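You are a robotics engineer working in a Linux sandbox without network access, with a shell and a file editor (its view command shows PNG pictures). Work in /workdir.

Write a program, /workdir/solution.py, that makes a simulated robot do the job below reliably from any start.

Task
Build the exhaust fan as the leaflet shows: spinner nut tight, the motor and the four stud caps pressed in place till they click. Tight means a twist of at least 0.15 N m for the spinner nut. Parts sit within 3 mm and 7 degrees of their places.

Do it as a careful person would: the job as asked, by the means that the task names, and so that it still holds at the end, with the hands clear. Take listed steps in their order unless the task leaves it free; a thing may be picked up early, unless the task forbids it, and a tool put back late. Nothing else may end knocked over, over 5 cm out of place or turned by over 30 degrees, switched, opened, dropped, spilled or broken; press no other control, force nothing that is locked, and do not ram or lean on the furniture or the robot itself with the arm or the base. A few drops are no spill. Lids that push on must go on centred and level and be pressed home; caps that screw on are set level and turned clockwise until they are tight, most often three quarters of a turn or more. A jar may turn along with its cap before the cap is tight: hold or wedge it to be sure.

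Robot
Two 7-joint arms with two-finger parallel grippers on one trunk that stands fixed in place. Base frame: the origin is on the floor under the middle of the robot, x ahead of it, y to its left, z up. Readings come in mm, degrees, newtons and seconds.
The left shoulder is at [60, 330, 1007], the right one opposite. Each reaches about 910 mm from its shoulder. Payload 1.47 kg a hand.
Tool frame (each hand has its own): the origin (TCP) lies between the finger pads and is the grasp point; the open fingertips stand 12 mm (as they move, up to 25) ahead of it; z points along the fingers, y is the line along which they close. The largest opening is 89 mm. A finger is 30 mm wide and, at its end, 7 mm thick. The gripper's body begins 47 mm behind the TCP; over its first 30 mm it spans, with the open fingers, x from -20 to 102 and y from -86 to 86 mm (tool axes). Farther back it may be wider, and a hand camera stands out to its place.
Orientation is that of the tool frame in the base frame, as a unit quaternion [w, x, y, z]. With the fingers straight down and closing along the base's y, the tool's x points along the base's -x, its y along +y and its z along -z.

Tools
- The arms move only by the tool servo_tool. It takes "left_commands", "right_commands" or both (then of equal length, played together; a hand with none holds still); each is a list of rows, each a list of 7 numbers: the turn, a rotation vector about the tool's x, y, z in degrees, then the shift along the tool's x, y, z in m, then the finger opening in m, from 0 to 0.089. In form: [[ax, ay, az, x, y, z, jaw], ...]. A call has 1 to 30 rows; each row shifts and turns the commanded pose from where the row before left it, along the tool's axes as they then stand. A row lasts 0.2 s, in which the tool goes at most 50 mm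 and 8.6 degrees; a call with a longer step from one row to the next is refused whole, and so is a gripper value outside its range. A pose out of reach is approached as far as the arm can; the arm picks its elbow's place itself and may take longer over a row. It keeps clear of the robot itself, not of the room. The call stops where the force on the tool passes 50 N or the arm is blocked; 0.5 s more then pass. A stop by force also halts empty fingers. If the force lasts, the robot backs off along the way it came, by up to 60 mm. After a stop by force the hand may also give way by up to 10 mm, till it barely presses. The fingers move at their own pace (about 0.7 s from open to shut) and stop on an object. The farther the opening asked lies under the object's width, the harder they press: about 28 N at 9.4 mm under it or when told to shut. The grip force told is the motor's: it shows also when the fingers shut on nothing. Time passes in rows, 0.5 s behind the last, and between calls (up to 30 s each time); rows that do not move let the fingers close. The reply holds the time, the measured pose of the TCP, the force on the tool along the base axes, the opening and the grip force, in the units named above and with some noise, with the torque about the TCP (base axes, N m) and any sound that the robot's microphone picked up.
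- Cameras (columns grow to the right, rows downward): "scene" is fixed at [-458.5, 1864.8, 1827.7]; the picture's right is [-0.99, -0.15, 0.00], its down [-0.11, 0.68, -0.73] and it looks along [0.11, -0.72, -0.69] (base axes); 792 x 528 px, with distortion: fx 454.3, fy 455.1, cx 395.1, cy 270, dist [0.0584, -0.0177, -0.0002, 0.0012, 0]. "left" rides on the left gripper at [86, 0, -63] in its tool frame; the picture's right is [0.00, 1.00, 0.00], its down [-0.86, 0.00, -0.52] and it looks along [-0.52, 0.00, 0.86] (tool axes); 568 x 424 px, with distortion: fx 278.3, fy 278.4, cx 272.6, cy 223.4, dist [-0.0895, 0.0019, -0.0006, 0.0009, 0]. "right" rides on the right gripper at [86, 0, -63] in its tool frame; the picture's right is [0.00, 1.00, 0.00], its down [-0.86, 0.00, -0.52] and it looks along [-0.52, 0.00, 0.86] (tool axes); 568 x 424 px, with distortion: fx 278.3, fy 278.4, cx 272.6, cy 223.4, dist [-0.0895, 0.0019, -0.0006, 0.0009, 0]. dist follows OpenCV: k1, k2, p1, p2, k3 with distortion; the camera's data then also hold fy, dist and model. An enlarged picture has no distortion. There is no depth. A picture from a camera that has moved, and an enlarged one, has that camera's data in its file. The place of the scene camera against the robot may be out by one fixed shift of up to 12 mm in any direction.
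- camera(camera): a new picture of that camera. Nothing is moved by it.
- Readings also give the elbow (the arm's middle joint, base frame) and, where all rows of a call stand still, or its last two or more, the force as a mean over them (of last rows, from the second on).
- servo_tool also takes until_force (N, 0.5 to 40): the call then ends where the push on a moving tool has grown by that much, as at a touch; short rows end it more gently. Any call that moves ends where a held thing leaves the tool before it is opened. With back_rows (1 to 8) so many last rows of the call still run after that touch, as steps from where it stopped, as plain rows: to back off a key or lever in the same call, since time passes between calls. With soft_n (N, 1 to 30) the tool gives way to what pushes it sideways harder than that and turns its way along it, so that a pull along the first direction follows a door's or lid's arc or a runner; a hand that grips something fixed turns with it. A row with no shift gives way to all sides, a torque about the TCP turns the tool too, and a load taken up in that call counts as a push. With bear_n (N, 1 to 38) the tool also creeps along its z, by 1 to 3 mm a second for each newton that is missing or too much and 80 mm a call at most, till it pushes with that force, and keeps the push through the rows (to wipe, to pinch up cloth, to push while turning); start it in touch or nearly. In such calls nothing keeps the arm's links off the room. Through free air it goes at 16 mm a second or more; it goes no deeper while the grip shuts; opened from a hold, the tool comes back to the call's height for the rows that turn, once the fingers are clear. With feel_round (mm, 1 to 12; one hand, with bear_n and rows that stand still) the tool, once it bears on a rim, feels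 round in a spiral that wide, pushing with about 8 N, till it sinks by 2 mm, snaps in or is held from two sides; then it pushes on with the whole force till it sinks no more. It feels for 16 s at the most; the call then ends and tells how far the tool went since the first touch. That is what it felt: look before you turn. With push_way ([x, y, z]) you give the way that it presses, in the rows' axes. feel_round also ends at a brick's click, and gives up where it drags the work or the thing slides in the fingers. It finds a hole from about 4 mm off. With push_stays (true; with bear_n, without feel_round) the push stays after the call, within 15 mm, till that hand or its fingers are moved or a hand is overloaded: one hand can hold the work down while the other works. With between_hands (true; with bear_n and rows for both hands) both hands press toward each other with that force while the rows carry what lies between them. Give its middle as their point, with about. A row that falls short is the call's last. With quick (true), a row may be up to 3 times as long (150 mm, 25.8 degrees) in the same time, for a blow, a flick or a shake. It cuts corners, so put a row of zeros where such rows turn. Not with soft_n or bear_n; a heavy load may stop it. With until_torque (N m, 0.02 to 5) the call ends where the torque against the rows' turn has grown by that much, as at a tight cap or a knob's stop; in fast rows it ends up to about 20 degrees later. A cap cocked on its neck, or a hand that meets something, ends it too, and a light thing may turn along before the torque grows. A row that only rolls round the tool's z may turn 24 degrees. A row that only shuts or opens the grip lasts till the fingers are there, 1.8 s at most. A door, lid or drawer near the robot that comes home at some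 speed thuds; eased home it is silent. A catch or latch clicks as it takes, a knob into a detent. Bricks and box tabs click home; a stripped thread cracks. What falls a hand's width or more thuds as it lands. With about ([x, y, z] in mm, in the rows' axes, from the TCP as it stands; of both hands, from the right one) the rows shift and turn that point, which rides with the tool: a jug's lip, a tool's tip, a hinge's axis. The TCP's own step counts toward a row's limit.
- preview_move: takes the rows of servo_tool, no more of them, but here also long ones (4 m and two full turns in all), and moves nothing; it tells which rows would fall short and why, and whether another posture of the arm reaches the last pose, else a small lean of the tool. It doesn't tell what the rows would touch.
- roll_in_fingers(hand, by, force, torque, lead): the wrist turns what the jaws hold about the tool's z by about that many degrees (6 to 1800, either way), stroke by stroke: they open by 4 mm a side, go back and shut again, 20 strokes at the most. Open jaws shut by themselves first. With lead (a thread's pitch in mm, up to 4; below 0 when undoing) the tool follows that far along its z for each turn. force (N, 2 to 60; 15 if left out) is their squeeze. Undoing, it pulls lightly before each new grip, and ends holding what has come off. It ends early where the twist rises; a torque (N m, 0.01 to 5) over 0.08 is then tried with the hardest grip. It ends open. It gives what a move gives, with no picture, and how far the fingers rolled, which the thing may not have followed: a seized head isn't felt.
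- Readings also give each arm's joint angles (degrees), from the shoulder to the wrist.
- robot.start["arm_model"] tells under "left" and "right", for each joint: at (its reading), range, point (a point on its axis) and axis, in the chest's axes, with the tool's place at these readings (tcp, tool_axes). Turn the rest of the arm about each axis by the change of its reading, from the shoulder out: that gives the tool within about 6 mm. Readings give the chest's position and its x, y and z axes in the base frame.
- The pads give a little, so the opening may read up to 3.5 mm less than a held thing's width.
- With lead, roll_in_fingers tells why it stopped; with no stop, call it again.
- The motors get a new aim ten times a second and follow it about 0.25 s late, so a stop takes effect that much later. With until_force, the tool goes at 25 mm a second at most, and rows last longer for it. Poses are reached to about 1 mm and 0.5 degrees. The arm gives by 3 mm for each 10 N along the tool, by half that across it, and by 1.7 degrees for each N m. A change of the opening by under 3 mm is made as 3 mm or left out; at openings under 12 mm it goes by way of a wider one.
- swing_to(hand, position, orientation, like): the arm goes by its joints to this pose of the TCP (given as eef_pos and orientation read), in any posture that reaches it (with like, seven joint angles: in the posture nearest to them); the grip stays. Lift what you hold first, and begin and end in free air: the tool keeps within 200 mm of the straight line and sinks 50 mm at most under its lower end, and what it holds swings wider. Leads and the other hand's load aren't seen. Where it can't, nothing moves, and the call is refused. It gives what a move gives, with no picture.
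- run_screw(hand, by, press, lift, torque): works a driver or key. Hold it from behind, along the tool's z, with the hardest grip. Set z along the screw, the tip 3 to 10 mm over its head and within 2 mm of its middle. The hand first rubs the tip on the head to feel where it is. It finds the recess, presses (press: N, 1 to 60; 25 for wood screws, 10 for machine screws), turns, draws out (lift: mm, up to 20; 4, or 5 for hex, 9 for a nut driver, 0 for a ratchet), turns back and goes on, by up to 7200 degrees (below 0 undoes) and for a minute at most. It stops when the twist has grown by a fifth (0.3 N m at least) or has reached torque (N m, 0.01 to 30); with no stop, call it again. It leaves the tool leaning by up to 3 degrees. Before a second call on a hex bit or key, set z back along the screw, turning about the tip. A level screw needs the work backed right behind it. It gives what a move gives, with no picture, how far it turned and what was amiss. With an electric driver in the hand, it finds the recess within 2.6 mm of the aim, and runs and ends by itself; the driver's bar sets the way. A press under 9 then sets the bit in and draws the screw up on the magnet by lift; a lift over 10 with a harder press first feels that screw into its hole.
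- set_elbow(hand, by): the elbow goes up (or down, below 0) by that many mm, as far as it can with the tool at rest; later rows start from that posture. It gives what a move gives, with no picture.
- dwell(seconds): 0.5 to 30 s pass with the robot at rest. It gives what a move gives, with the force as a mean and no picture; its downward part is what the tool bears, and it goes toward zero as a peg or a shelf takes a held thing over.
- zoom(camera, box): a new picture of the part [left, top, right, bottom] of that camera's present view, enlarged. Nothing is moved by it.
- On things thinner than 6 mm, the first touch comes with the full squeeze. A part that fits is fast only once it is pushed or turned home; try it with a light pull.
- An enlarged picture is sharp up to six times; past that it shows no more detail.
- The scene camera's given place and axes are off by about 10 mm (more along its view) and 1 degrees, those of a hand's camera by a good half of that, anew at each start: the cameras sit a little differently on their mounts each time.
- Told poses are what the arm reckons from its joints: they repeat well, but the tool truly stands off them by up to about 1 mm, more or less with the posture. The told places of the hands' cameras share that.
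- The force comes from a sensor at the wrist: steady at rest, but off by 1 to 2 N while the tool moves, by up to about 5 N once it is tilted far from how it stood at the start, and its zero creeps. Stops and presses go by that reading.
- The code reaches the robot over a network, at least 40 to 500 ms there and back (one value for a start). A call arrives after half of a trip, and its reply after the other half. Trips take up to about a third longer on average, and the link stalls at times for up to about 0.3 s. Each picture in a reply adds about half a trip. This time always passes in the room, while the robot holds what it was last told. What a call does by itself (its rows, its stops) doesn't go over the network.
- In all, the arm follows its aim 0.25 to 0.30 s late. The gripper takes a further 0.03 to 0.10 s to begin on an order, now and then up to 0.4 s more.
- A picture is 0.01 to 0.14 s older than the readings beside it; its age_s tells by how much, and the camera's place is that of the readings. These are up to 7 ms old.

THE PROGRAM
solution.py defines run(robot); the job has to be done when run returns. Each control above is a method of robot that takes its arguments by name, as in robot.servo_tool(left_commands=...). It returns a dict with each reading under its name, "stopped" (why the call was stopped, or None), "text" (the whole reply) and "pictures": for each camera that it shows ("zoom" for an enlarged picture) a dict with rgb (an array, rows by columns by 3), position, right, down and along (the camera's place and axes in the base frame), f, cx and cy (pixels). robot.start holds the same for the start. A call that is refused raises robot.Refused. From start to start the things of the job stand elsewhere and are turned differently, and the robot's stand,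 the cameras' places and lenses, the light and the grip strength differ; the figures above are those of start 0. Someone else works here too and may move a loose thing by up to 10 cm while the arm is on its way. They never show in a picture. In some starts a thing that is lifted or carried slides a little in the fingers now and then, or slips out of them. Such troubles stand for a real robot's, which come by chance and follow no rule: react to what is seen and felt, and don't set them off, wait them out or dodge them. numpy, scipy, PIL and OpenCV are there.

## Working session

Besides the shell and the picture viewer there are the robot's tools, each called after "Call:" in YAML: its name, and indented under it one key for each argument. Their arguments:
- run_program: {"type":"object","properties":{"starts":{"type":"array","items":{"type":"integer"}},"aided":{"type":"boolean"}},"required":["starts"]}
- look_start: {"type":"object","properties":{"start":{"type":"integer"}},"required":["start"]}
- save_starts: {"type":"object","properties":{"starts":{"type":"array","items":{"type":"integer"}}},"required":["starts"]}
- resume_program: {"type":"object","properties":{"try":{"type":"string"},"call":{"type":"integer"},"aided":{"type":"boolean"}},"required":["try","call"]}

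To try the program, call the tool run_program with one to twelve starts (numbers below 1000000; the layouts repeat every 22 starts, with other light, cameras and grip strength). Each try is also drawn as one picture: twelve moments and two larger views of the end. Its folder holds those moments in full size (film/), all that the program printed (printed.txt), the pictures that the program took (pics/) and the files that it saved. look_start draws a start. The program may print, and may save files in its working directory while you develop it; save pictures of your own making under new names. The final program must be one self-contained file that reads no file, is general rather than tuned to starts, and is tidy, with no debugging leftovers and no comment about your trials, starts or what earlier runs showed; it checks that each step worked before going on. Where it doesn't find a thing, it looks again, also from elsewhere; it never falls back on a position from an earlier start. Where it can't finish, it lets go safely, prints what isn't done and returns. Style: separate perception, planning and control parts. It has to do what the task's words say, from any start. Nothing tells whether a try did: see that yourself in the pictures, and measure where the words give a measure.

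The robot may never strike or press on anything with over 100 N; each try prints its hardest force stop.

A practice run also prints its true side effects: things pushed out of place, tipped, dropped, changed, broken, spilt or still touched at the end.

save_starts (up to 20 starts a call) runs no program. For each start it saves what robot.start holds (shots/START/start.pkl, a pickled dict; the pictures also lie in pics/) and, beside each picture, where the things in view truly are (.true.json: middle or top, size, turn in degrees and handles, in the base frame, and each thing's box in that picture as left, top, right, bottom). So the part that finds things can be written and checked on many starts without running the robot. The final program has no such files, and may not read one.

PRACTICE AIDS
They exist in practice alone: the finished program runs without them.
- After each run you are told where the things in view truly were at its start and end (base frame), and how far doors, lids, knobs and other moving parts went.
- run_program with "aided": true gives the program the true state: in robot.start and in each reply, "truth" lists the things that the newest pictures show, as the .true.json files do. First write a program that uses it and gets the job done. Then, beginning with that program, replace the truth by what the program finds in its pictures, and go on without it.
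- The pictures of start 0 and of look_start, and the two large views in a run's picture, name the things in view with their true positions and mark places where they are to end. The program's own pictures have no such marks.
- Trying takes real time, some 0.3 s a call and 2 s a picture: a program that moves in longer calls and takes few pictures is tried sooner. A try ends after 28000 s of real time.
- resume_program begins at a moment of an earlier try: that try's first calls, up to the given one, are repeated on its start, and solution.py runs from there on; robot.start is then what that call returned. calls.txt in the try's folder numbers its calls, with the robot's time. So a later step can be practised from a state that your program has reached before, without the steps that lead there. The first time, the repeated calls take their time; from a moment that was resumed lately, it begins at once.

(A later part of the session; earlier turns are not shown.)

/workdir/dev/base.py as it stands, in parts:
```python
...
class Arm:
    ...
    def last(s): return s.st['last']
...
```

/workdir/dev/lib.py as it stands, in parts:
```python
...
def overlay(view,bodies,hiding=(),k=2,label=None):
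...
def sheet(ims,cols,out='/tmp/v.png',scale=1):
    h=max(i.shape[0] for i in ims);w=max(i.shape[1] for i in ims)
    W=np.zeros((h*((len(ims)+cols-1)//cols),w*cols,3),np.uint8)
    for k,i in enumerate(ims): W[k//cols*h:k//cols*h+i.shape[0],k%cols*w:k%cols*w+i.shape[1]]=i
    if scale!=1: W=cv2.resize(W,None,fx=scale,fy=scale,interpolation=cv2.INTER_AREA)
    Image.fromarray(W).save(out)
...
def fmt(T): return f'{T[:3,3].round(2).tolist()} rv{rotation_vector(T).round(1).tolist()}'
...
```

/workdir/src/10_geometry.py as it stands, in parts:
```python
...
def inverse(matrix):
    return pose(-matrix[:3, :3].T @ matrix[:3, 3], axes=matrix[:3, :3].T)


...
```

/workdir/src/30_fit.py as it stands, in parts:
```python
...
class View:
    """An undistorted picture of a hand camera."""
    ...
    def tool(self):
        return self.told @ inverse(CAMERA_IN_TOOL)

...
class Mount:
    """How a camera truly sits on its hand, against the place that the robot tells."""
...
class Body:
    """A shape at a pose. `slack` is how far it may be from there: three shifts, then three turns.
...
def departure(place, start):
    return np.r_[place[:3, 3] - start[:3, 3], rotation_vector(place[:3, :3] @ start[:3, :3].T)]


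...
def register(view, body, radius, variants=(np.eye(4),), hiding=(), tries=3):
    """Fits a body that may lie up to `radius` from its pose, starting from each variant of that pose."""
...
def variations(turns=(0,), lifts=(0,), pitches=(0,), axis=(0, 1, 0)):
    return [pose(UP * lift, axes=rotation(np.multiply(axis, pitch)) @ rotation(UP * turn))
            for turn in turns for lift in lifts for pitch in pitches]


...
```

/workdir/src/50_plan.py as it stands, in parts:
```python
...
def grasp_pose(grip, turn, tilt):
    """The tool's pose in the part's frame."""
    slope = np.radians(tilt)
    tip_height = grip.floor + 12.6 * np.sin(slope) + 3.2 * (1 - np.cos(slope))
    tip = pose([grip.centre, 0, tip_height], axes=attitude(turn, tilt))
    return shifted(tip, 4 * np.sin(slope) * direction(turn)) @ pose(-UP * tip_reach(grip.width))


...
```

```bash
cd /workdir; cat src/30_fit.py
```

```text
# ======================================================================================
# Perception: fitting shapes to pictures
# ======================================================================================

EDGE_FLOOR = 3.0
TRUSTED_POINTS = 60
SWELL = 0.06
MOUNT_SLACK = np.array([8, 8, 8, 0.7, 0.7, 0.7])


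class View:
    """An undistorted picture of a hand camera."""

    BINS = 8

    def __init__(self, picture, mount, gap):
        self.rgb = picture["rgb"]
        self.f = picture["f"]
        self.centre = np.array([picture["cx"], picture["cy"]])
        axes = Rotation.from_matrix(np.c_[picture["right"], picture["down"], picture["along"]])
        self.told = pose(picture["position"], axes=axes.as_matrix())
        self.mount = mount
        self.fingers = [Body(FINGER, pose(yaw=side) @ pose([0, gap / 2, tip_reach(gap)]), in_hand=True)
                        for side in (0, 180)]
        self.size = np.array(self.rgb.shape[1::-1])
        self.image = cv2.GaussianBlur(np.float32(self.rgb), (0, 0), 0.8)
        self._maps = {}

    @property
    def camera(self):
        return self.told @ self.mount.error

    @property
    def tool(self):
        return self.told @ inverse(CAMERA_IN_TOOL)

    def project(self, points):
        local = carry(inverse(self.camera), points)
        return self.f * local[..., :2] / np.maximum(local[..., 2:], 1.0) + self.centre

    def sight(self, pixels):
        slopes = (np.asarray(pixels, float) - self.centre) / self.f
        return np.concatenate([slopes, np.ones(slopes.shape[:-1] + (1,))], axis=-1) @ self.camera[:3, :3].T

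    def on_level(self, pixels, z):
        """Where the sight lines through pixels meet the level z."""
        eye, sight = self.camera[:3, 3], self.sight(pixels)
        return eye + sight * (z - eye[2]) / np.minimum(sight[..., 2:], -1e-3)

    def scale_at(self, point):
        """Pixels per millimetre at a point."""
        return self.f / max(carry(inverse(self.camera), point)[2], 1.0)

    def inside(self, pixels, margin=3):
        return np.all((pixels >= margin) & (pixels <= self.size - 1 - margin), axis=-1)

    def cover(self, bodies):
        """The pixels that bodies take up."""
        mask = np.zeros(self.size[::-1], np.uint8)
        for body in bodies:
            corners = self.project(carry(body.seen_pose(self), body.shape.triangles))
            for triangle in np.int32(np.clip(corners, -4000, 4000) * 8):
                cv2.fillConvexPoly(mask, triangle, 1, shift=3)
        return mask

    def sample(self, image, pixels):
        u, v = np.clip(np.round(pixels), 0, self.size - 1).astype(int).T
        return image[v, u]

    def edge_maps(self, shrink):
        """How clearly an edge runs through each pixel, for each direction of its normal."""
        if shrink not in self._maps:
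            image = cv2.resize(self.image, None, fx=1 / shrink, fy=1 / shrink, interpolation=cv2.INTER_AREA)
            dx, dy = (cv2.Sobel(image, cv2.CV_32F, *order, scale=1 / 8) for order in ((1, 0), (0, 1)))
            xx, xy, yy = (dx * dx).mean(axis=2), (dx * dy).mean(axis=2), (dy * dy).mean(axis=2)
            strength = np.sqrt(xx + yy)
            floor = max(1.5, 3.0 * float(np.median(strength)))
            clear = strength ** 2 / (strength ** 2 + floor ** 2)
            maps = []
            for angle in np.arange(self.BINS) * 2 * np.pi / self.BINS:
                along = ((xx - yy) * np.cos(angle) + 2 * xy * np.sin(angle)) / (xx + yy + 1e-6)
                agree = clear * np.clip(along, 0, 1) ** 2
                maps.append(cv2.GaussianBlur(np.float32(agree), (0, 0), 0.7))
            self._maps[shrink] = np.array(maps)
        return self._maps[shrink]

    def profiles(self, pixels, normals, reach):
        """The strength of the colour change along each normal, at half-pixel steps out to `reach`."""
        steps = np.arange(-reach - 0.5, reach + 0.6, 0.5)
        tangents = normals @ [[0, 1], [-1, 0]]
        lines = 0
        for side in (-1.5, 0.0, 1.5):
            at = np.float32((pixels + side * tangents)[:, None] + normals[:, None] * steps[:, None])
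            lines = lines + cv2.remap(self.image, at[..., 0], at[..., 1], cv2.INTER_LINEAR,
                                      borderMode=cv2.BORDER_REPLICATE) / 3
        return steps[1:-1], np.sqrt(((lines[:, 2:] - lines[:, :-2]) ** 2).mean(axis=2))


class Mount:
    """How a camera truly sits on its hand, against the place that the robot tells."""

    def __init__(self):
        self.error = np.eye(4)


class Body:
    """A shape at a pose. `slack` is how far it may be from there: three shifts, then three turns.

    The pose and the slack are in the base frame or, for a body that rides in the hand, in the tool frame.
    """

    def __init__(self, shape, place, slack=None, in_hand=False):
        self.shape, self.pose, self.prior, self.in_hand = shape, place, place, in_hand
        self.slack = None if slack is None else np.array(slack, float)
        self.support = 0.0

    def frame(self, view):
        return view.tool if self.in_hand else np.eye(4)

    def seen_pose(self, view):
        return self.frame(view) @ self.pose


class Outline:
    """The edge points of a body that show in a view; of a dark body, a rough outline holds only the silhouette."""

    def __init__(self, view, body, others=(), rough=False):
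        self.view, self.body = view, body
        place, eye = body.seen_pose(view), view.camera[:3, 3]
        index = body.shape.shown(carry(inverse(place), eye))
        points = carry(place, body.shape.points[index])
        keep = view.inside(view.project(points))
        index, points = index[keep], points[keep]
        for other in {id(b): b for b in (body, *others, *view.fingers)}.values():
            back = inverse(other.seen_pose(view))
            keep = ~other.shape.hides(carry(back, eye), carry(back, points))
            index, points = index[keep], points[keep]
        self.index = index
        self.update()
        if rough and body.shape.dark and len(index):
            cover = view.cover([body])
            sides = [view.sample(cover, self.pixels + reach * self.normals) for reach in (-2.5, 2.5)]
            self.index = index[sides[0] != sides[1]]
            self.update()

    def update(self):
        place, shape = self.body.seen_pose(self.view), self.body.shape
        self.points = carry(place, shape.points[self.index])
        self.pixels = self.view.project(self.points)
        run = self.view.project(self.points + 0.1 * shape.tangents[self.index] @ place[:3, :3].T) - self.pixels
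        self.normals = unit(run) @ [[0, 1], [-1, 0]]

    def match(self, reach):
        """Offsets along the normals to the nearest clear edges of the picture, with weights."""
        steps, change = self.view.profiles(self.pixels, self.normals, reach)
        middle = change[:, 1:-1]
        peaks = (middle >= change[:, :-2]) & (middle > change[:, 2:])
        clear = middle ** 2 / (middle ** 2 + EDGE_FLOOR ** 2)
        merit = peaks * clear * middle ** 0.25 * np.exp(-2 * (steps[1:-1] / reach) ** 2)
        best, rows = merit.argmax(axis=1), np.arange(len(merit))
        low, top, high = (change[rows, best + k] for k in range(3))
        fine = 0.25 * (high - low) / np.maximum(2 * top - low - high, 1e-6)
        return steps[best + 1] + np.clip(fine, -0.3, 0.3), (clear * peaks)[rows, best]

    def pull(self):
        """How far each point's pixel goes along its normal for a shift of the point in space."""
        camera = self.view.camera
        local = carry(inverse(camera), self.points)
        slope = np.c_[self.normals, -(self.normals * local[:, :2]).sum(axis=1) / local[:, 2]]
        return (slope * self.view.f / local[:, 2:]) @ camera[:3, :3].T

    def swell(self):
        """How far each pixel goes along its normal when blur and glare make the body look larger."""
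        outward = unit(self.pixels - self.pixels.mean(axis=0))
        return (outward * self.normals).sum(axis=1) * SWELL * self.view.scale_at(self.points.mean(axis=0))


def nudged(place, step):
    return pose(place[:3, 3] + step[:3], axes=rotation(step[3:]) @ place[:3, :3])


def departure(place, start):
    return np.r_[place[:3, 3] - start[:3, 3], rotation_vector(place[:3, :3] @ start[:3, :3].T)]


def refine(sights, reaches=(8, 5, 3, 2.5), mount=None):
    """Moves the bodies with slack (and the camera's mount) till their edges lie on those of the pictures.

    `sights` holds (view, bodies to fit, bodies that may hide them).
    """
    bodies = list({id(b): b for _, fitted, _ in sights for b in fitted}.values())
    free = [b for b in bodies if b.slack is not None]
    column = {id(b): 6 * i for i, b in enumerate(free)}
    slack = np.concatenate([b.slack for b in free] + ([MOUNT_SLACK] if mount else []))
    for reach in reaches:
        outlines = [Outline(view, body, [b for b in (*fitted, *hiding) if b is not body], rough=reach > 3)
                    for view, fitted, hiding in sights for body in fitted]
        outlines = [o for o in outlines if len(o.index) > 5]
        for _ in range(3):
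            off = [departure(b.pose, b.prior) for b in free]
            off = np.concatenate(off + ([departure(mount.error, np.eye(4))] if mount else []))
            normal, target = np.diag(slack ** -2.0), -off / slack ** 2
            tally = {id(b): np.zeros(2) for b in bodies}
            for outline in outlines:
                outline.update()
                view, body = outline.view, outline.body
                offsets, clear = outline.match(reach)
                tally[id(body)] += (clear * (np.abs(offsets) < 1.5)).sum(), len(clear)
                weights = clear / (1 + (offsets / (0.3 * reach)) ** 2) ** 2
                weights *= min(1.0, TRUSTED_POINTS / len(weights))
                pull, rows = outline.pull(), np.zeros((len(offsets), len(slack)))
                if body.slack is not None:
                    arm = outline.points - body.seen_pose(view)[:3, 3]
                    axes, at = body.frame(view)[:3, :3], column[id(body)]
                    rows[:, at:at + 6] = np.c_[pull @ axes, np.radians(np.cross(arm, pull) @ axes)]
                if mount:
                    arm, axes = outline.points - view.camera[:3, 3], view.told[:3, :3]
                    rows[:, -6:] = -np.c_[pull @ axes, np.radians(np.cross(arm, pull) @ axes)]
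                swell = outline.swell()
                shared = rows.T @ (weights * swell) / (weights @ swell ** 2 + 1)
                normal += rows.T @ (rows * weights[:, None]) - np.outer(shared, rows.T @ (weights * swell))
                target += rows.T @ (weights * offsets) - shared * (weights * swell @ offsets)
            step = np.linalg.solve(normal, target)
            for body in free:
                body.pose = nudged(body.pose, step[column[id(body)]:][:6])
            if mount:
                mount.error = nudged(mount.error, step[-6:])
    for body in bodies:
        found, total = tally[id(body)]
        body.support = found / max(total, 20)


def best_shift(outlines, radius, shrink):
    """The shift in the picture, within `radius` pixels, that puts outlines on the most edges."""
    span = int(np.ceil(radius / shrink))
    padded = np.pad(outlines[0].view.edge_maps(shrink), ((0, 0), (span, span + 1), (span, span + 1)))
    pixels, normals = np.vstack([o.pixels for o in outlines]), np.vstack([o.normals for o in outlines])
    every = max(1, len(pixels) // 300)
    cells = np.round((pixels[::every] + 0.5) / shrink - 0.5).astype(int)
    bins = np.round(np.arctan2(normals[::every, 1], normals[::every, 0]) / np.pi * View.BINS).astype(int)
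    score = np.zeros((2 * span + 1,) * 2, np.float32)
    for (u, v), k in zip(cells, bins % View.BINS):
        score += padded[k, v:v + 2 * span + 1, u:u + 2 * span + 1]
    grid = np.arange(-span, span + 1)
    score *= grid[:, None] ** 2 + grid ** 2 <= span ** 2
    v, u = np.unravel_index(score.argmax(), score.shape)
    return score[v, u] / max(len(cells), 20), np.array([u - span, v - span]) * float(shrink)


def slid(view, place, middle, shift):
    """A pose slid in its own plane so that its point `middle` moves by `shift` in the picture."""
    eye, normal = view.camera[:3, 3], place[:3, 2]
    sight = view.sight(view.project(middle) + shift)
    return shifted(place, eye + sight * ((middle - eye) @ normal) / (sight @ normal) - middle)


def register(view, body, radius, variants=(np.eye(4),), hiding=(), tries=3):
    """Fits a body that may lie up to `radius` from its pose, starting from each variant of that pose."""
    frame, start = body.frame(view), body.seen_pose(view)
    centre = body.shape.corners.mean(axis=0)
    scale = view.scale_at(carry(start, centre))
    guesses = []
    for variant in variants:
        place = start @ pose(centre) @ variant @ pose(-centre)
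        outline = Outline(view, Body(body.shape, place), hiding, rough=True)
        if len(outline.index) > 15:
            score, shift = best_shift([outline], radius * scale, int(np.clip(round(scale / 2), 1, 4)))
            guesses.append((score, inverse(frame) @ slid(view, place, carry(place, centre), shift)))
    results = [(0.0, body.pose)]
    for _, body.pose in sorted(guesses, key=lambda guess: -guess[0])[:tries]:
        refine([(view, [body], hiding)])
        results.append((body.support, body.pose))
    body.support, body.pose = max(results, key=lambda result: result[0])
    return body


def variations(turns=(0,), lifts=(0,), pitches=(0,), axis=(0, 1, 0)):
    return [pose(UP * lift, axes=rotation(np.multiply(axis, pitch)) @ rotation(UP * turn))
            for turn in turns for lift in lifts for pitch in pitches]


def calibrate(views):
    """Finds the camera's mount from pictures of the fingers; tells whether they then fit."""
    view, mount = views[0], views[0].mount
    guesses = []
    for depth in np.arange(-27, 28, 3):
        mount.error = pose(UP * depth)
        scale = view.scale_at(carry(view.tool, UP * 10))
        score, shift = best_shift([Outline(view, finger, rough=True) for finger in view.fingers], 20 * scale, 2)
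        guesses.append((score, pose([*(-shift / scale), depth])))
    results = []
    for _, mount.error in sorted(guesses, key=lambda guess: -guess[0])[:4]:
        refine([(v, v.fingers, []) for v in views], (14, 10, 7, 5, 3, 2.5), mount)
        results.append((np.mean([finger.support for v in views for finger in v.fingers]), mount.error))
    support, mount.error = max(results, key=lambda result: result[0])
    return support > 0.5
```

```bash
cd /workdir; cat src/60_control.py dev/lib.py dev/ex.py
```

```text
# ======================================================================================
# Control: one hand and its camera
# ======================================================================================

class Hand:
    """An arm, its gripper and its camera. Its poses are in the frame of its own pictures."""

    def __init__(self, robot, side):
        self.robot, self.side = robot, side
        self.reply = robot.start
        self.lens = robot.start["pictures"][side]
        self.mount = Mount()
        self.offset = np.zeros(3)
        self.strained_aim = None
        self.opening = min(self.gap, FULL_OPENING)
        model = robot.start["arm_model"][side]
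        self.roll_sign = np.sign(model["axis"][6][2])

    def reading(self, name):
        return np.array(self.reply[f"{self.side}_{name}"], float)

    @property
    def pose(self):
        axes = Rotation.from_quat(np.roll(self.reading("orientation"), -1)).as_matrix()
        return pose(self.reading("eef_pos") + self.offset, axes=axes)

    @property
    def position(self):
        return self.pose[:3, 3]

    @property
    def gap(self):
        return float(self.reading("finger_gap"))

    @property
    def roll(self):
        """The wrist's roll, not wrapped."""
        joint = self.roll_sign * self.reading("joint angles")[6]
        return joint + wrap(wrist_roll(self.side, self.pose) - joint)

    def rows_to(self, start, target, step, keep_roll):
        """Rows along a straight line, turning the way that keeps the wrist inside its range."""
        turn = wrap(heading_of(target) - heading_of(start))
        if not keep_roll:
            turn += 360 * round((wrist_roll(self.side, target) - self.roll - turn) / 360)
        lean = rotation_vector(start[:3, :3].T @ rotation(-UP * turn) @ target[:3, :3])
        way = target[:3, 3] - start[:3, 3]
        count = int(np.ceil(max(np.linalg.norm(way) / step, (abs(turn) + np.linalg.norm(lean)) / 8, 1)))
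        stations = [pose(start[:3, 3] + way * s, axes=rotation(UP * turn * s) @ start[:3, :3] @ rotation(lean * s))
                    for s in np.linspace(0, 1, count + 1)]
        steps = [inverse(a) @ b for a, b in zip(stations, stations[1:])]
        return [self.row(s[:3, 3], rotation_vector(s)) for s in steps]

    def row(self, shift=(0, 0, 0), turn=(0, 0, 0)):
        return [float(value) for value in (*turn, *np.divide(shift, 1000), self.opening / 1000)]

    def play(self, rows, **options):
        """Plays rows; tells whether they ran to their end."""
        for first in range(0, len(rows), 30):
            self.reply = self.robot.servo_tool(**{f"{self.side}_commands": rows[first:first + 30]}, **options)
            if self.reply["stopped"]:
                return False
        return True

    def move(self, target, step=40.0, opening=None, keep_roll=False, guard=None):
        """Goes to a pose; with `guard` (N), no farther than to a touch of that force."""
        if opening is not None:
            self.opening = min(opening, FULL_OPENING)
        start = self.pose if self.strained_aim is None else self.strained_aim
        done = self.play(self.rows_to(start, target, step, keep_roll), **({"until_force": guard} if guard else {}))
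        short = np.linalg.norm(self.position - target[:3, 3]) > 1.5
        self.strained_aim = target if guard and done and short else None
        return done and not short

    def lift(self, height, step=10.0):
        return self.move(shifted(self.pose, UP * height), step, keep_roll=True)

    def press(self, force):
        """Presses straight down with a force and lets up again; tells whether something clicked.

        The arm gives way about its shoulder, so the aim swings about the shoulder too.
        """
        start, shoulder = self.pose, SHOULDERS[self.side]
        outward = start[:3, 3] - shoulder
        axis = unit(np.cross(UP, outward))
        depth = 6 + 1.4 * force
        swing = pose(shoulder, axes=rotation(axis * np.degrees(depth / np.linalg.norm(outward)))) @ pose(-shoulder)
        aim = swing @ start
        done = self.play(self.rows_to(self.pose if self.strained_aim is None else self.strained_aim, aim, 2.2, True),
                         **({"until_force": force} if force <= 40 else {}))
        self.strained_aim = aim if done else None
        return self.heard("snap") or self.heard("click")

    def grip(self, opening):
        self.opening = min(opening, FULL_OPENING)
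        self.play([self.row()])
        return self.gap

    def heard(self, sound):
        return sound in self.reply["text"].lower()

    def look(self, points=None, margin=0.0):
        """An enlarged picture that covers the points with a margin (mm), or the camera's whole field."""
        size = np.array(self.lens["rgb"].shape[1::-1])
        low, high = np.zeros(2), size
        if points is not None:
            local = carry(inverse(self.pose @ CAMERA_IN_TOOL @ self.mount.error), points)
            local[:, 2] = np.maximum(local[:, 2], 20.0)
            slopes = np.clip(local[:, :2] / local[:, 2:], -1.3, 1.3)
            slopes *= 1 + self.lens.get("dist", [0])[0] * (slopes ** 2).sum(axis=1, keepdims=True)
            pixels = self.lens["f"] * slopes + [self.lens["cx"], self.lens["cy"]]
            ends = np.clip([pixels.min(axis=0), pixels.max(axis=0)], 0, size)
            half = (ends[1] - ends[0]) / 2 + margin * self.lens["f"] / local[:, 2].mean()
            half = size * np.clip((half / size).max(), 1 / 12, 1 / 2)
            middle = np.clip(ends.mean(axis=0), half, size - half)
            low, high = middle - half, middle + half
        reply = self.robot.zoom(camera=self.side, box=[int(round(edge)) for edge in (*low, *high)])
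        view = View(reply["pictures"]["zoom"], self.mount, self.gap)
        self.offset = view.tool[:3, 3] - self.reading("eef_pos")
        return view
"""dev: loads the src pieces into one namespace, with recording and drawing helpers"""
import glob,pickle,sys,os,time,json
from PIL import Image
SRC=''.join(open(f).read() for f in sorted(glob.glob('/workdir/src/*.py')))
open('/tmp/built_%d.py'%os.getuid(),'w').write(SRC)
exec(compile(SRC,'/tmp/built_%d.py'%os.getuid(),'exec'))
def overlay(view,bodies,hiding=(),k=2,label=None):
    im=cv2.resize(view.rgb,None,fx=k,fy=k,interpolation=cv2.INTER_CUBIC).copy()
    for b in bodies:
        o=Outline(view,b,[x for x in (*bodies,*hiding) if x is not b])
        if len(o.index)==0: continue
        off,cl=o.match(2.5)
        for p,a,c in zip(o.pixels,off,cl):
            col=(0,255,0) if abs(a)<1.5 and c>.4 else (255,0,255)
            cv2.circle(im,(int(((p[0]+.5)*k-.5)*16),int(((p[1]+.5)*k-.5)*16)),9*k,col,-1,cv2.LINE_AA,4)
    if label: cv2.putText(im,label,(4,14*k),0,.45*k,(255,255,0),k)
    return im
def sheet(ims,cols,out='/tmp/v.png',scale=1):
    h=max(i.shape[0] for i in ims);w=max(i.shape[1] for i in ims)
    W=np.zeros((h*((len(ims)+cols-1)//cols),w*cols,3),np.uint8)
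    for k,i in enumerate(ims): W[k//cols*h:k//cols*h+i.shape[0],k%cols*w:k%cols*w+i.shape[1]]=i
    if scale!=1: W=cv2.resize(W,None,fx=scale,fy=scale,interpolation=cv2.INTER_AREA)
    Image.fromarray(W).save(out)
class Recorder:
    def __init__(s,robot):
        s._r=robot; s.start=robot.start; s.Refused=robot.Refused; s.log=[('start',{},dict(robot.start))]
    def __getattr__(s,name):
        f=getattr(s._r,name)
        def call(**kw):
            r=f(**kw); s.log.append((name,kw,dict(r))); return r
        return call
    def save(s): pickle.dump(s.log,open('rec.pkl','wb'))
def fmt(T): return f'{T[:3,3].round(2).tolist()} rv{rotation_vector(T).round(1).tolist()}'
def show(h,tag=''):
    r=h.reply; s=h.side
    extra=[l for l in r['text'].split('\n') if not (l.startswith(('left_','right_','clock','chest','left j','right j')))]
    print(f'{tag:10s}',r['clock'],s[0],h.position.round(1).tolist(),'h%.1f'%heading_of(h.pose),'t%.1f'%(180-lean_of(h.pose)),'F',r[s+'_wrist_force'],'M',r[s+'_moment'],'gap',h.gap,r[s+'_grip_force'],' | '.join(dict.fromkeys(extra))[:330])
from lib import *
np.set_printoptions(suppress=True,linewidth=200)
IMS=[]
def keep(v,bodies,hiding=(),label=''):
    Image.fromarray(overlay(v,bodies,hiding,k=1,label=label)).save(f'o{len(IMS):02d}_{label}.png'); IMS.append(1)
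def home(h): return pose([480,330*(1 if h.side=='left' else -1),980],axes=attitude(0,10))
def setup(robot):
    H=[Hand(robot,s) for s in ('left','right')]
    for h in H:
        p=home(h)[:3,3].copy(); p[2]=max(p[2],h.position[2])
        h.move(pose(p,axes=h.pose[:3,:3]),keep_roll=True); h.move(pose(p+[100,0,0],axes=attitude(0,20)))
        V=[]
        for g in (30,80):
            h.grip(g); h.play([h.row()]); V.append(h.look(carry(h.pose,[[x,y*(g/2+10),z] for x in (-16,16) for y in (-1,1) for z in (-5,tip_reach(g))]),15))
        print(calibrate(V),departure(h.mount.error,np.eye(4)).round(2)); h.move(home(h))
    return H
def save_state(H,**kw): pickle.dump(dict(m=[h.mount.error for h in H],o=[h.offset for h in H],op=[h.opening for h in H],**kw),open('state.pkl','wb'))
def load_state(robot,path):
    d=pickle.load(open(path,'rb')); st=pickle.load(open('/workdir/shots/0/start.pkl','rb'))
    for k in ('pictures','arm_model'): robot.start[k]=st[k]
    H=[Hand(robot,s) for s in ('left','right')]
    for h,m,o,op in zip(H,d['m'],d['o'],d['op']): h.mount.error=m; h.offset=o; h.opening=op
    return H,d
def travel(h,T,level,**kw):
    p=h.pose
    if p[2,3]<level-1: h.move(shifted(p,UP*(level-p[2,3])),keep_roll=True,step=20)
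    z=max(level,T[2,3]); h.move(shifted(T,UP*(z-T[2,3])),**kw)
    if z>T[2,3]+1: h.move(T,step=20)
def corners(b): return carry(b.pose,b.shape.corners)
def locate(h,kind,guess,hiding=(),radius=12,turns=None,lifts=(-5,-2.5,0,2.5,5),label='',slack=None):
    b=Body(kind.shape,guess,slack or (radius,radius,3,1,1,8 if kind.symmetry else .01)); v=h.look(corners(b),radius*.7)
    register(v,b,radius,variations(turns or ((-6,-3,0,3,6) if kind.symmetry else (0,)),lifts),hiding)
    print('  locate',kind.name,round(b.support,2),fmt(b.pose)); keep(v,[b],hiding,kind.name.replace(' ','')+label); return b,v
def pick(h,kind,guess,grip,turn,tilt,level=880,extra=12):
    G=grasp_pose(grip,turn,tilt)
    up=lambda P: pose(P[:3,3],yaw_of(P))
    travel(h,shifted(up(guess)@G,UP*(kind.height-grip.floor+50)),level,opening=max(70,grip.width+extra))
    b,v1=locate(h,kind,guess)
    h.move(shifted(up(b.pose)@G,UP*(kind.height-grip.floor+6)),step=20,opening=grip.width+extra)
    v2=h.look(corners(b),4); c=Body(kind.shape,b.pose,(2,2,2,1,1,3 if kind.symmetry else .01)); refine([(v2,[c],[])]); print('  second',round(c.support,2),departure(c.pose,b.pose).round(2))
    refine([(v1,[b],[]),(v2,[b],[])],(5,3,2.5)); print('  joint',round(b.support,2),fmt(b.pose)); keep(v2,[b],(),'second')
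    T=up(b.pose)@G
    h.move(T,step=5,guard=8); print('  err',departure(h.pose,T).round(2)); h.grip(0); show(h,'gripped')
    return inverse(h.pose)@b.pose
def inhand(h,kind,hold,label='held',slack=(1,.5,2,2,4,2),hiding=()):
    b=Body(kind.shape,hold,slack,in_hand=True)
    v=h.look(carry(h.pose@hold,kind.shape.corners),4); register(v,b,4,variations(lifts=(-4,-2,0,2),pitches=(-4,0,4),axis=hold[1,:3]),hiding)
    print('  held',round(b.support,2),departure(b.pose,hold).round(2),'off',h.offset.round(2)); keep(v,[b],hiding,label); return b
def put(h,kind,hold,where,grip,level=850):
    T=where@inverse(hold)
    h.lift(25); travel(h,shifted(T,UP*15),level,step=25); hold=inhand(h,kind,hold).pose; T=where@inverse(hold)
    h.move(shifted(T,-UP*1),step=4,guard=10); show(h,'set'); P=h.pose@hold; print('  put',fmt(P)); h.grip(grip.width+14); h.lift(kind.height+15,15); return P
def approach(h,T,entry):
    for dz in (entry+6,entry+2):
        h.move(shifted(T,UP*dz),step=4); print('  err',departure(h.pose,shifted(T,UP*dz)).round(2))
```

```bash
cd /workdir; cat dev/t3.py dev/t1.py solution.py; ls runs shots; ls runs/011_start0 runs/012_start0
```

```text
from ex import *
L=pickle.load(open('/workdir/runs/011_start0/rec.pkl','rb')); d=pickle.load(open('/workdir/runs/011_start0/state.pkl','rb'))
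V=[]
for n,kw,r in L:
    if n=='zoom':
        M=Mount(); M.error=d['m'][kw['camera']=='right']; V.append(View(r['pictures']['zoom'],M,last[kw['camera']+'_finger_gap']))
    else: last=r
ims=[]
for i in (9,10):
  for z in (745.6,740,736):
    t=time.time(); b=Body(MOTOR.shape,pose([530.4,61.2,z]),(12,12,3,1,1,8)); register(V[i],b,12,variations((-6,-3,0,3,6),(-5,-2.5,0,2.5,5))); print(round(b.support,2),fmt(b.pose),round(time.time()-t,2))
  ims.append(overlay(V[i],[b],k=1))
hold=inverse(grasp_pose(MOTOR.grips[0],0,30)); b=Body(MOTOR.shape,hold,(1,.5,2,2,4,2),True)
register(V[8],b,4,variations(lifts=(-4,-2,0,2),pitches=(-4,0,4),axis=hold[1,:3])); print(b.support,departure(b.pose,hold).round(2)); ims.append(overlay(V[8],[b],k=1))
sheet(ims,3)
from lib import *
S=[1,2,3,4,5,6,7,8,9,10,14,18]
def pics(s):
    L=pickle.load(open(f'/workdir/runs/010_start{s}/rec.pkl','rb')); out=[];last=None
    for n,kw,r in L:
        if n=='zoom': out.append((kw['camera'],r['pictures']['zoom'],last[kw['camera']+'_finger_gap']))
        else: last=r
    return out
if __name__=='__main__':
    ims=[]
    for s in S:
        P=pics(s); ims+=[P[0][1]['rgb'],P[1][1]['rgb'],P[4][1]['rgb']]
    print([(p['f'],p['cx'],p['cy'],p['rgb'].shape) for _,p,_ in P])
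    sheet(ims,6,scale=.56)
import sys; sys.path.insert(0,'/workdir/dev')
from ex import *
def run(robot):
    H,d=load_state(robot,'/workdir/runs/011_start0/state.pkl'); L,R=H
    f=Body(FRAME.shape,d['f']); hold=d['hold']
    target=f.pose@pose(UP*4,90); T=target@inverse(hold)
    L.move(shifted(T,UP*1),step=2,until_force=10); show(L,'insert'); print(' err',departure(L.pose,T).round(2))
    for b in (10,18):
        L.play([L.row()]*3,bear_n=b); show(L,f'bear{b}'); print(' err',departure(L.pose,T).round(2))
    L.play([L.row()]*3); show(L,'after')
    for b in (18,25,32,38):
        L.play([L.row()]*10,bear_n=b,soft_n=2); show(L,f'soft{b}'); print(' err',departure(L.pose,T).round(2))
    L.play([L.row()]*3); show(L,'after')
    L.grip(66); show(L,'open'); L.move(shifted(L.pose,UP*60),step=15); show(L,'up')
    m,_=locate(L,MOTOR,target,[f],radius=3); print((inverse(f.pose)@m.pose)[:3,3].round(2))
runs:
002_start1
004_start0
005_start0
006_start0
007_start0
008_start0
009_start0
010_start1
010_start10
010_start14
010_start18
010_start2
010_start3
010_start4
010_start5
010_start6
010_start7
010_start8
010_start9
011_start0
012_start0

shots:
0
1
10
11
12
13
14
15
16
17
18
19
2
20
21
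22
23
3
4
5
6
7
8
9
runs/011_start0:
calls.txt
film
film.png
o00_frame.png
o01_frame.png
o02_motor.png
o03_second.png
o04_held.png
o05_motor.png
o06_second.png
o07_held.png
o08_hover.png
o09_motor.png
pics
printed.txt
rec.pkl
solution.py
state.pkl

runs/012_start0:
calls.txt
film
film.png
o00_motor.png
pics
printed.txt
solution.py
```

View /tmp/v.png

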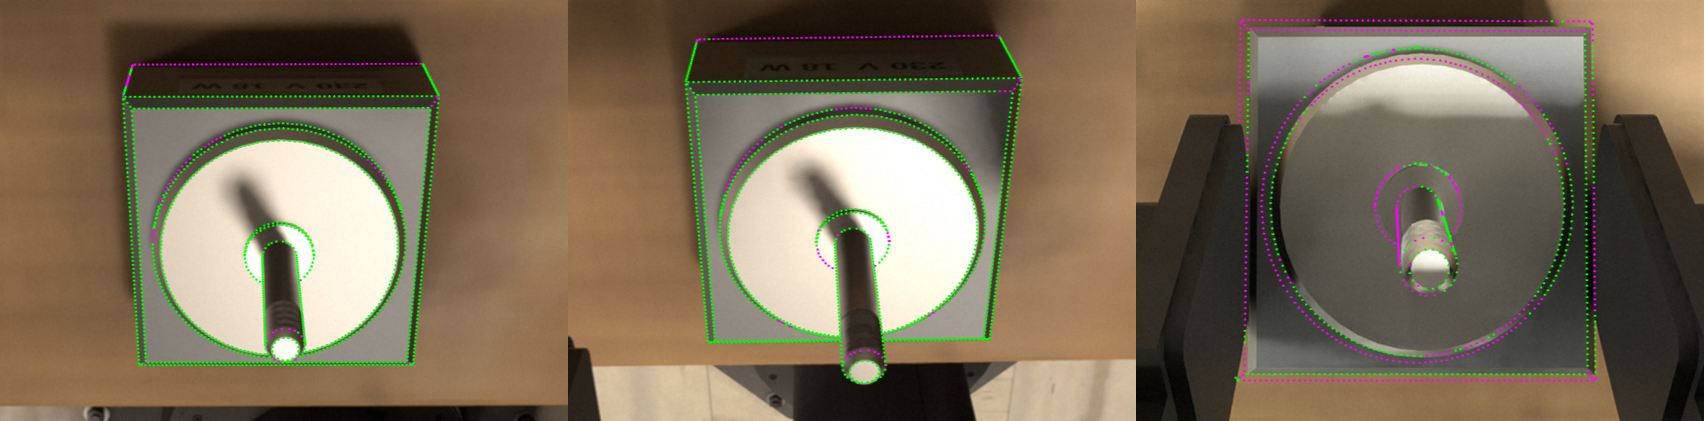

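View /workdir/start0/pics/000_scene.png

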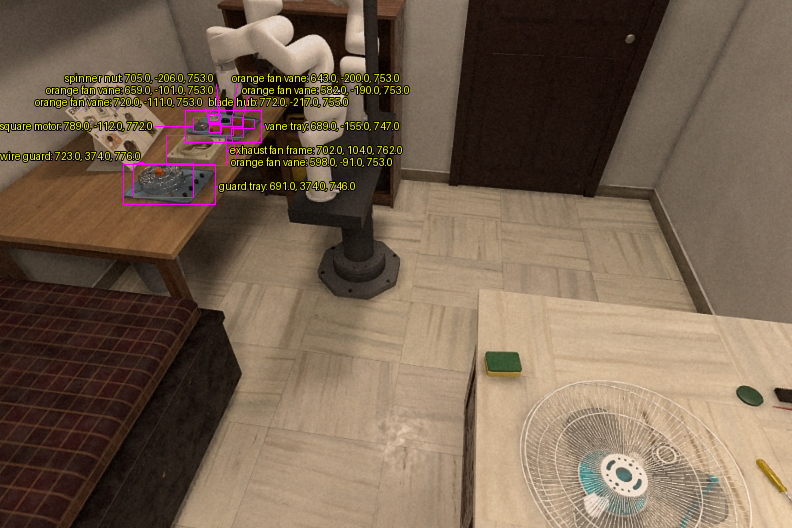

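```bash
cd /workdir; cat runs/011_start0/printed.txt | cut -c1-260; cat runs/011_start0/solution.py; cd dev; cat > t4.py <<'E'
from ex import *
L=pickle.load(open('/workdir/runs/011_start0/rec.pkl','rb')); d=pickle.load(open('/workdir/runs/011_start0/state.pkl','rb'))
V=[]
for n,kw,r in L:
    if n=='zoom':
        M=Mount(); M.error=d['m'][kw['camera']=='right']; V.append(View(r['pictures']['zoom'],M,last[kw['camera']+'_finger_gap']))
    else: last=r
ims=[]
for sl in ((1,.5,2,2,4,2),(4,1,4,2,6,2)):
  hold=inverse(grasp_pose(MOTOR.grips[0],0,30)); b=Body(MOTOR.shape,hold,sl,True)
  register(V[8],b,6,variations(lifts=(-8,-6,-4,-2,0,2),pitches=(-4,0,4),axis=hold[1,:3])); print(b.support,departure(b.pose,hold).round(2), fmt(V[8].tool@b.pose)); ims.append(overlay(V[8],[b],k=1))
sheet(ims,2)
E
python3 t4.py
```

```text
True [-7.84  3.4   8.69 -0.23 -0.14  0.16]
True [-3.24  2.07 -5.64  0.15 -0.29  0.07]
  locate frame 0.74 0.89 [700.68, 105.5, 739.88] rv[-0.2, 0.0, -87.1]
ring       45.6 l [626.7, 131.8, 796.6] h70.0 t0.3 F [0.2, -0.1, 0.0] M [0.02, 0.04, 0.02] gap 19.6 0.1 
grip       46.9 l [626.6, 132.0, 796.9] h70.4 t0.1 F [-0.6, 0.0, 0.3] M [0.0, 0.07, 0.23] gap 4.4 26.3 
drag       48.8 l [613.7, 136.6, 796.8] h69.9 t0.3 F [2.3, -0.7, -0.1] M [-0.05, 0.05, -0.04] gap 4.4 26.7 
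rest       50.4 l [613.6, 136.7, 796.8] h69.9 t0.3 F [2.5, -1.0, 0.0] M [0.01, -0.03, -0.02] gap 4.4 26.5 
  locate frame 0.61 0.91 [687.33, 109.58, 739.85] rv[-0.2, -0.0, -87.7]
  locate motor 0.5 0.67 [789.55, -112.48, 743.77] rv[0.1, 0.0, -9.2]
  second 0.73 [ 0.16 -0.03  0.31 -0.19  0.06  0.05]
  joint 0.71 [789.68, -112.49, 744.0] rv[-0.0, -0.0, -9.1]
  err [-0.44 -0.26  0.76  0.3   0.09  0.07]
gripped    73.8 r [780.0, -111.4, 773.6] h-9.1 t29.9 F [-0.4, 0.0, 0.0] M [-0.03, -0.07, 0.0] gap 52.0 28.0 
  held 0.43 [-1.71  0.14  0.95  0.4  -3.47  0.13] off [1.14 0.78 0.19]
set        85.0 r [520.3, 61.1, 776.5] h-0.2 t32.3 F [0.1, -0.7, -2.7] M [0.07, -0.06, 0.0] gap 52.0 28.1 stopped in row 5 (right hand): the force on the tool changed by as much as was asked; the commanded pose now lies on the row's line, as far along as the t
  put [530.37, 61.24, 745.6] rv[0.2, 1.1, -0.2]
  locate motor 0.61 0.47 [530.59, 62.57, 744.16] rv[0.6, 0.4, -0.2]
  second 0.54 [-0.69 -0.03 -1.61  0.26 -1.31  0.54]
  joint 0.45 [530.13, 62.67, 743.27] rv[0.8, 0.2, -0.3]
  err [-0.36  0.88  0.33  0.11  0.11  0.18]
gripped    107.1 l [529.6, 63.0, 775.2] h-0.1 t0.1 F [0.1, -0.6, 0.1] M [0.08, -0.02, -0.02] gap 52.0 27.8 
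  held 0.71 [-2.26 -0.33  3.47 -0.95 -0.07 -0.31] off [-0.81  1.66  0.61]
frame again 0.7979686589530819 [ 0.06  0.19 -0.22 -0.02 -0.    0.13]
CALL 62
 err [-0.51 -0.06 -0.05 -0.09  0.36  0.24]
 err [-0.01  0.44  0.45  0.49 -0.09 -0.33]
insert     121.3 l [689.7, 110.0, 781.1] h2.1 t0.1 F [0.0, 0.2, -2.2] M [0.02, 0.05, 0.02] gap 52.0 27.8 stopped in row 7 (left hand): the force on the tool changed by as much as was asked; the commanded pose now lies on the row's line, as far along as the too
 err [ 0.69  0.04  2.05  0.03 -0.1  -0.22]
push       122.8 l [689.7, 110.0, 781.0] h2.1 t0.1 F [0.0, 0.1, -0.3] M [0.02, 0.07, 0.01] gap 52.0 27.8 
push       124.5 l [689.7, 110.0, 781.0] h2.1 t0.1 F [-0.2, 0.2, 2.4] M [0.02, 0.08, 0.01] gap 52.0 27.7 
push       126.0 l [689.8, 110.0, 780.9] h2.1 t0.1 F [-0.4, 0.3, 4.2] M [0.04, 0.15, 0.02] gap 52.0 27.9 
push       127.6 l [689.8, 110.0, 780.9] h2.1 t0.1 F [-1.4, 0.7, 5.6] M [0.04, 0.17, 0.04] gap 52.0 27.5 
push       129.2 l [689.8, 110.0, 780.9] h2.1 t0.1 F [-2.6, 1.0, 7.3] M [0.04, 0.17, 0.06] gap 52.0 28.6 
push       130.7 l [689.8, 110.0, 780.9] h2.2 t0.1 F [-3.7, 1.3, 8.8] M [0.07, 0.19, 0.07] gap 52.0 27.8 
push       132.2 l [689.8, 110.0, 780.9] h2.2 t0.1 F [-4.5, 1.8, 10.3] M [0.06, 0.23, 0.08] gap 52.0 27.5 
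push       133.7 l [689.8, 110.0, 780.9] h2.2 t0.1 F [-5.3, 2.0, 11.8] M [0.07, 0.28, 0.06] gap 52.0 27.9 
push       135.2 l [689.8, 110.0, 780.9] h2.2 t0.1 F [-6.5, 2.4, 13.3] M [0.1, 0.29, 0.07] gap 52.0 27.9 
push       136.7 l [689.8, 110.0, 780.8] h2.2 t0.1 F [-7.5, 2.7, 14.8] M [0.1, 0.29, 0.08] gap 52.0 27.7 
push       138.2 l [689.8, 110.0, 780.8] h2.2 t0.1 F [-8.5, 3.1, 16.2] M [0.08, 0.31, 0.07] gap 52.0 27.6 
push       139.7 l [689.8, 110.0, 780.8] h2.2 t0.1 F [-9.4, 3.6, 17.7] M [0.08, 0.35, 0.06] gap 52.0 28.6 
 err [ 0.79  0.04  1.75  0.03 -0.1  -0.1 ]
  locate motor 0.65 0.8 [687.2, 109.59, 744.81] rv[-0.1, 0.2, 2.4]
[ 0.18 -0.21  5.18]
import sys; sys.path.insert(0,'/workdir/dev')
from ex import *
def run(robot):
    robot=Recorder(robot)
    try: go(robot)
    finally: robot.save()
def go(robot):
    H=L,R=setup(robot)
    F=pose([702,104,740],-87)
    L.move(viewpoint(F[:3,3],230,-20,20),opening=89); f,_=locate(L,FRAME,F,turns=(-3,0,3))
    # drag by the ring wall
    d=direction(-20); P=f.pose[:3,3]-78.7*d+UP*(32+25); T=pose(P,axes=attitude(70))
    travel(L,shifted(T,UP*25),880,opening=20); L.move(T,step=5,until_force=6); show(L,'ring'); L.grip(0); show(L,'grip')
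    L.move(shifted(L.pose,-d*15),step=3,until_force=20); show(L,'drag'); L.play([L.row()]*3); show(L,'rest')
    L.grip(20); L.move(shifted(L.pose,UP*40)); L.move(viewpoint(F[:3,3],230,-20,20),opening=89); f,_=locate(L,FRAME,f.pose,radius=25,turns=(-3,0,3))
    L.move(home(L))
    g=MOTOR.grips[0]; hold=pick(R,MOTOR,pose([789,-112,744],-9),g,0,30)
    P=put(R,MOTOR,hold,pose([530,60,740],0),g); travel(R,home(R),900)
    g=MOTOR.grips[1]; hold=pick(L,MOTOR,P,g,0,0)
    L.move(shifted(L.pose,UP*55),step=8)
    target=f.pose@pose(UP*4,90); travel(L,shifted(target@inverse(hold),UP*30),835,step=25)
    b=inhand(L,MOTOR,hold); hold=b.pose
    v=L.look(carry(f.pose,oblong(45,45,8)),5); c=Body(FRAME.shape,f.pose,(2,2,.7,.2,.2,1)); refine([(v,[c],[b])]); print('frame again',c.support,departure(c.pose,f.pose).round(2)); keep(v,[c,b],(),'hover'); f=c
    save_state(H,f=f.pose,hold=hold); print('CALL',len(robot.log)-1)
    target=f.pose@pose(UP*4,90); T=target@inverse(hold)
    for dz in (15,10.5):
        L.move(shifted(T,UP*dz),step=4); print(' err',departure(L.pose,shifted(T,UP*dz)).round(2))
    L.move(shifted(T,-UP*2),step=2,until_force=5); show(L,'insert'); print(' err',departure(L.pose,T).round(2))
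    for k in range(12):
        L.play([L.row([0,0,1]),L.row(),L.row()]); show(L,'push'); 
        if abs(L.reading('wrist_force')[2])>35: break
    print(' err',departure(L.pose,T).round(2))
    L.play([L.row([0,0,-(k+1)])]); L.grip(66); L.move(shifted(L.pose,UP*60),step=15)
    m,_=locate(L,MOTOR,target,[f],radius=3); print((inverse(f.pose)@m.pose)[:3,3].round(2))
    save_state(H,f=f.pose,m=None) if 0 else None
0.7822261070137593 [-3.57  0.04  5.81 -0.05 -2.58 -0.12] [530.85, 60.46, 747.53] rv[-0.0, 2.5, -0.0]
0.8343742106043521 [-4.42  0.06  6.27 -0.09 -3.47 -0.08] [530.35, 60.44, 746.71] rv[-0.1, 3.4, -0.1]
```

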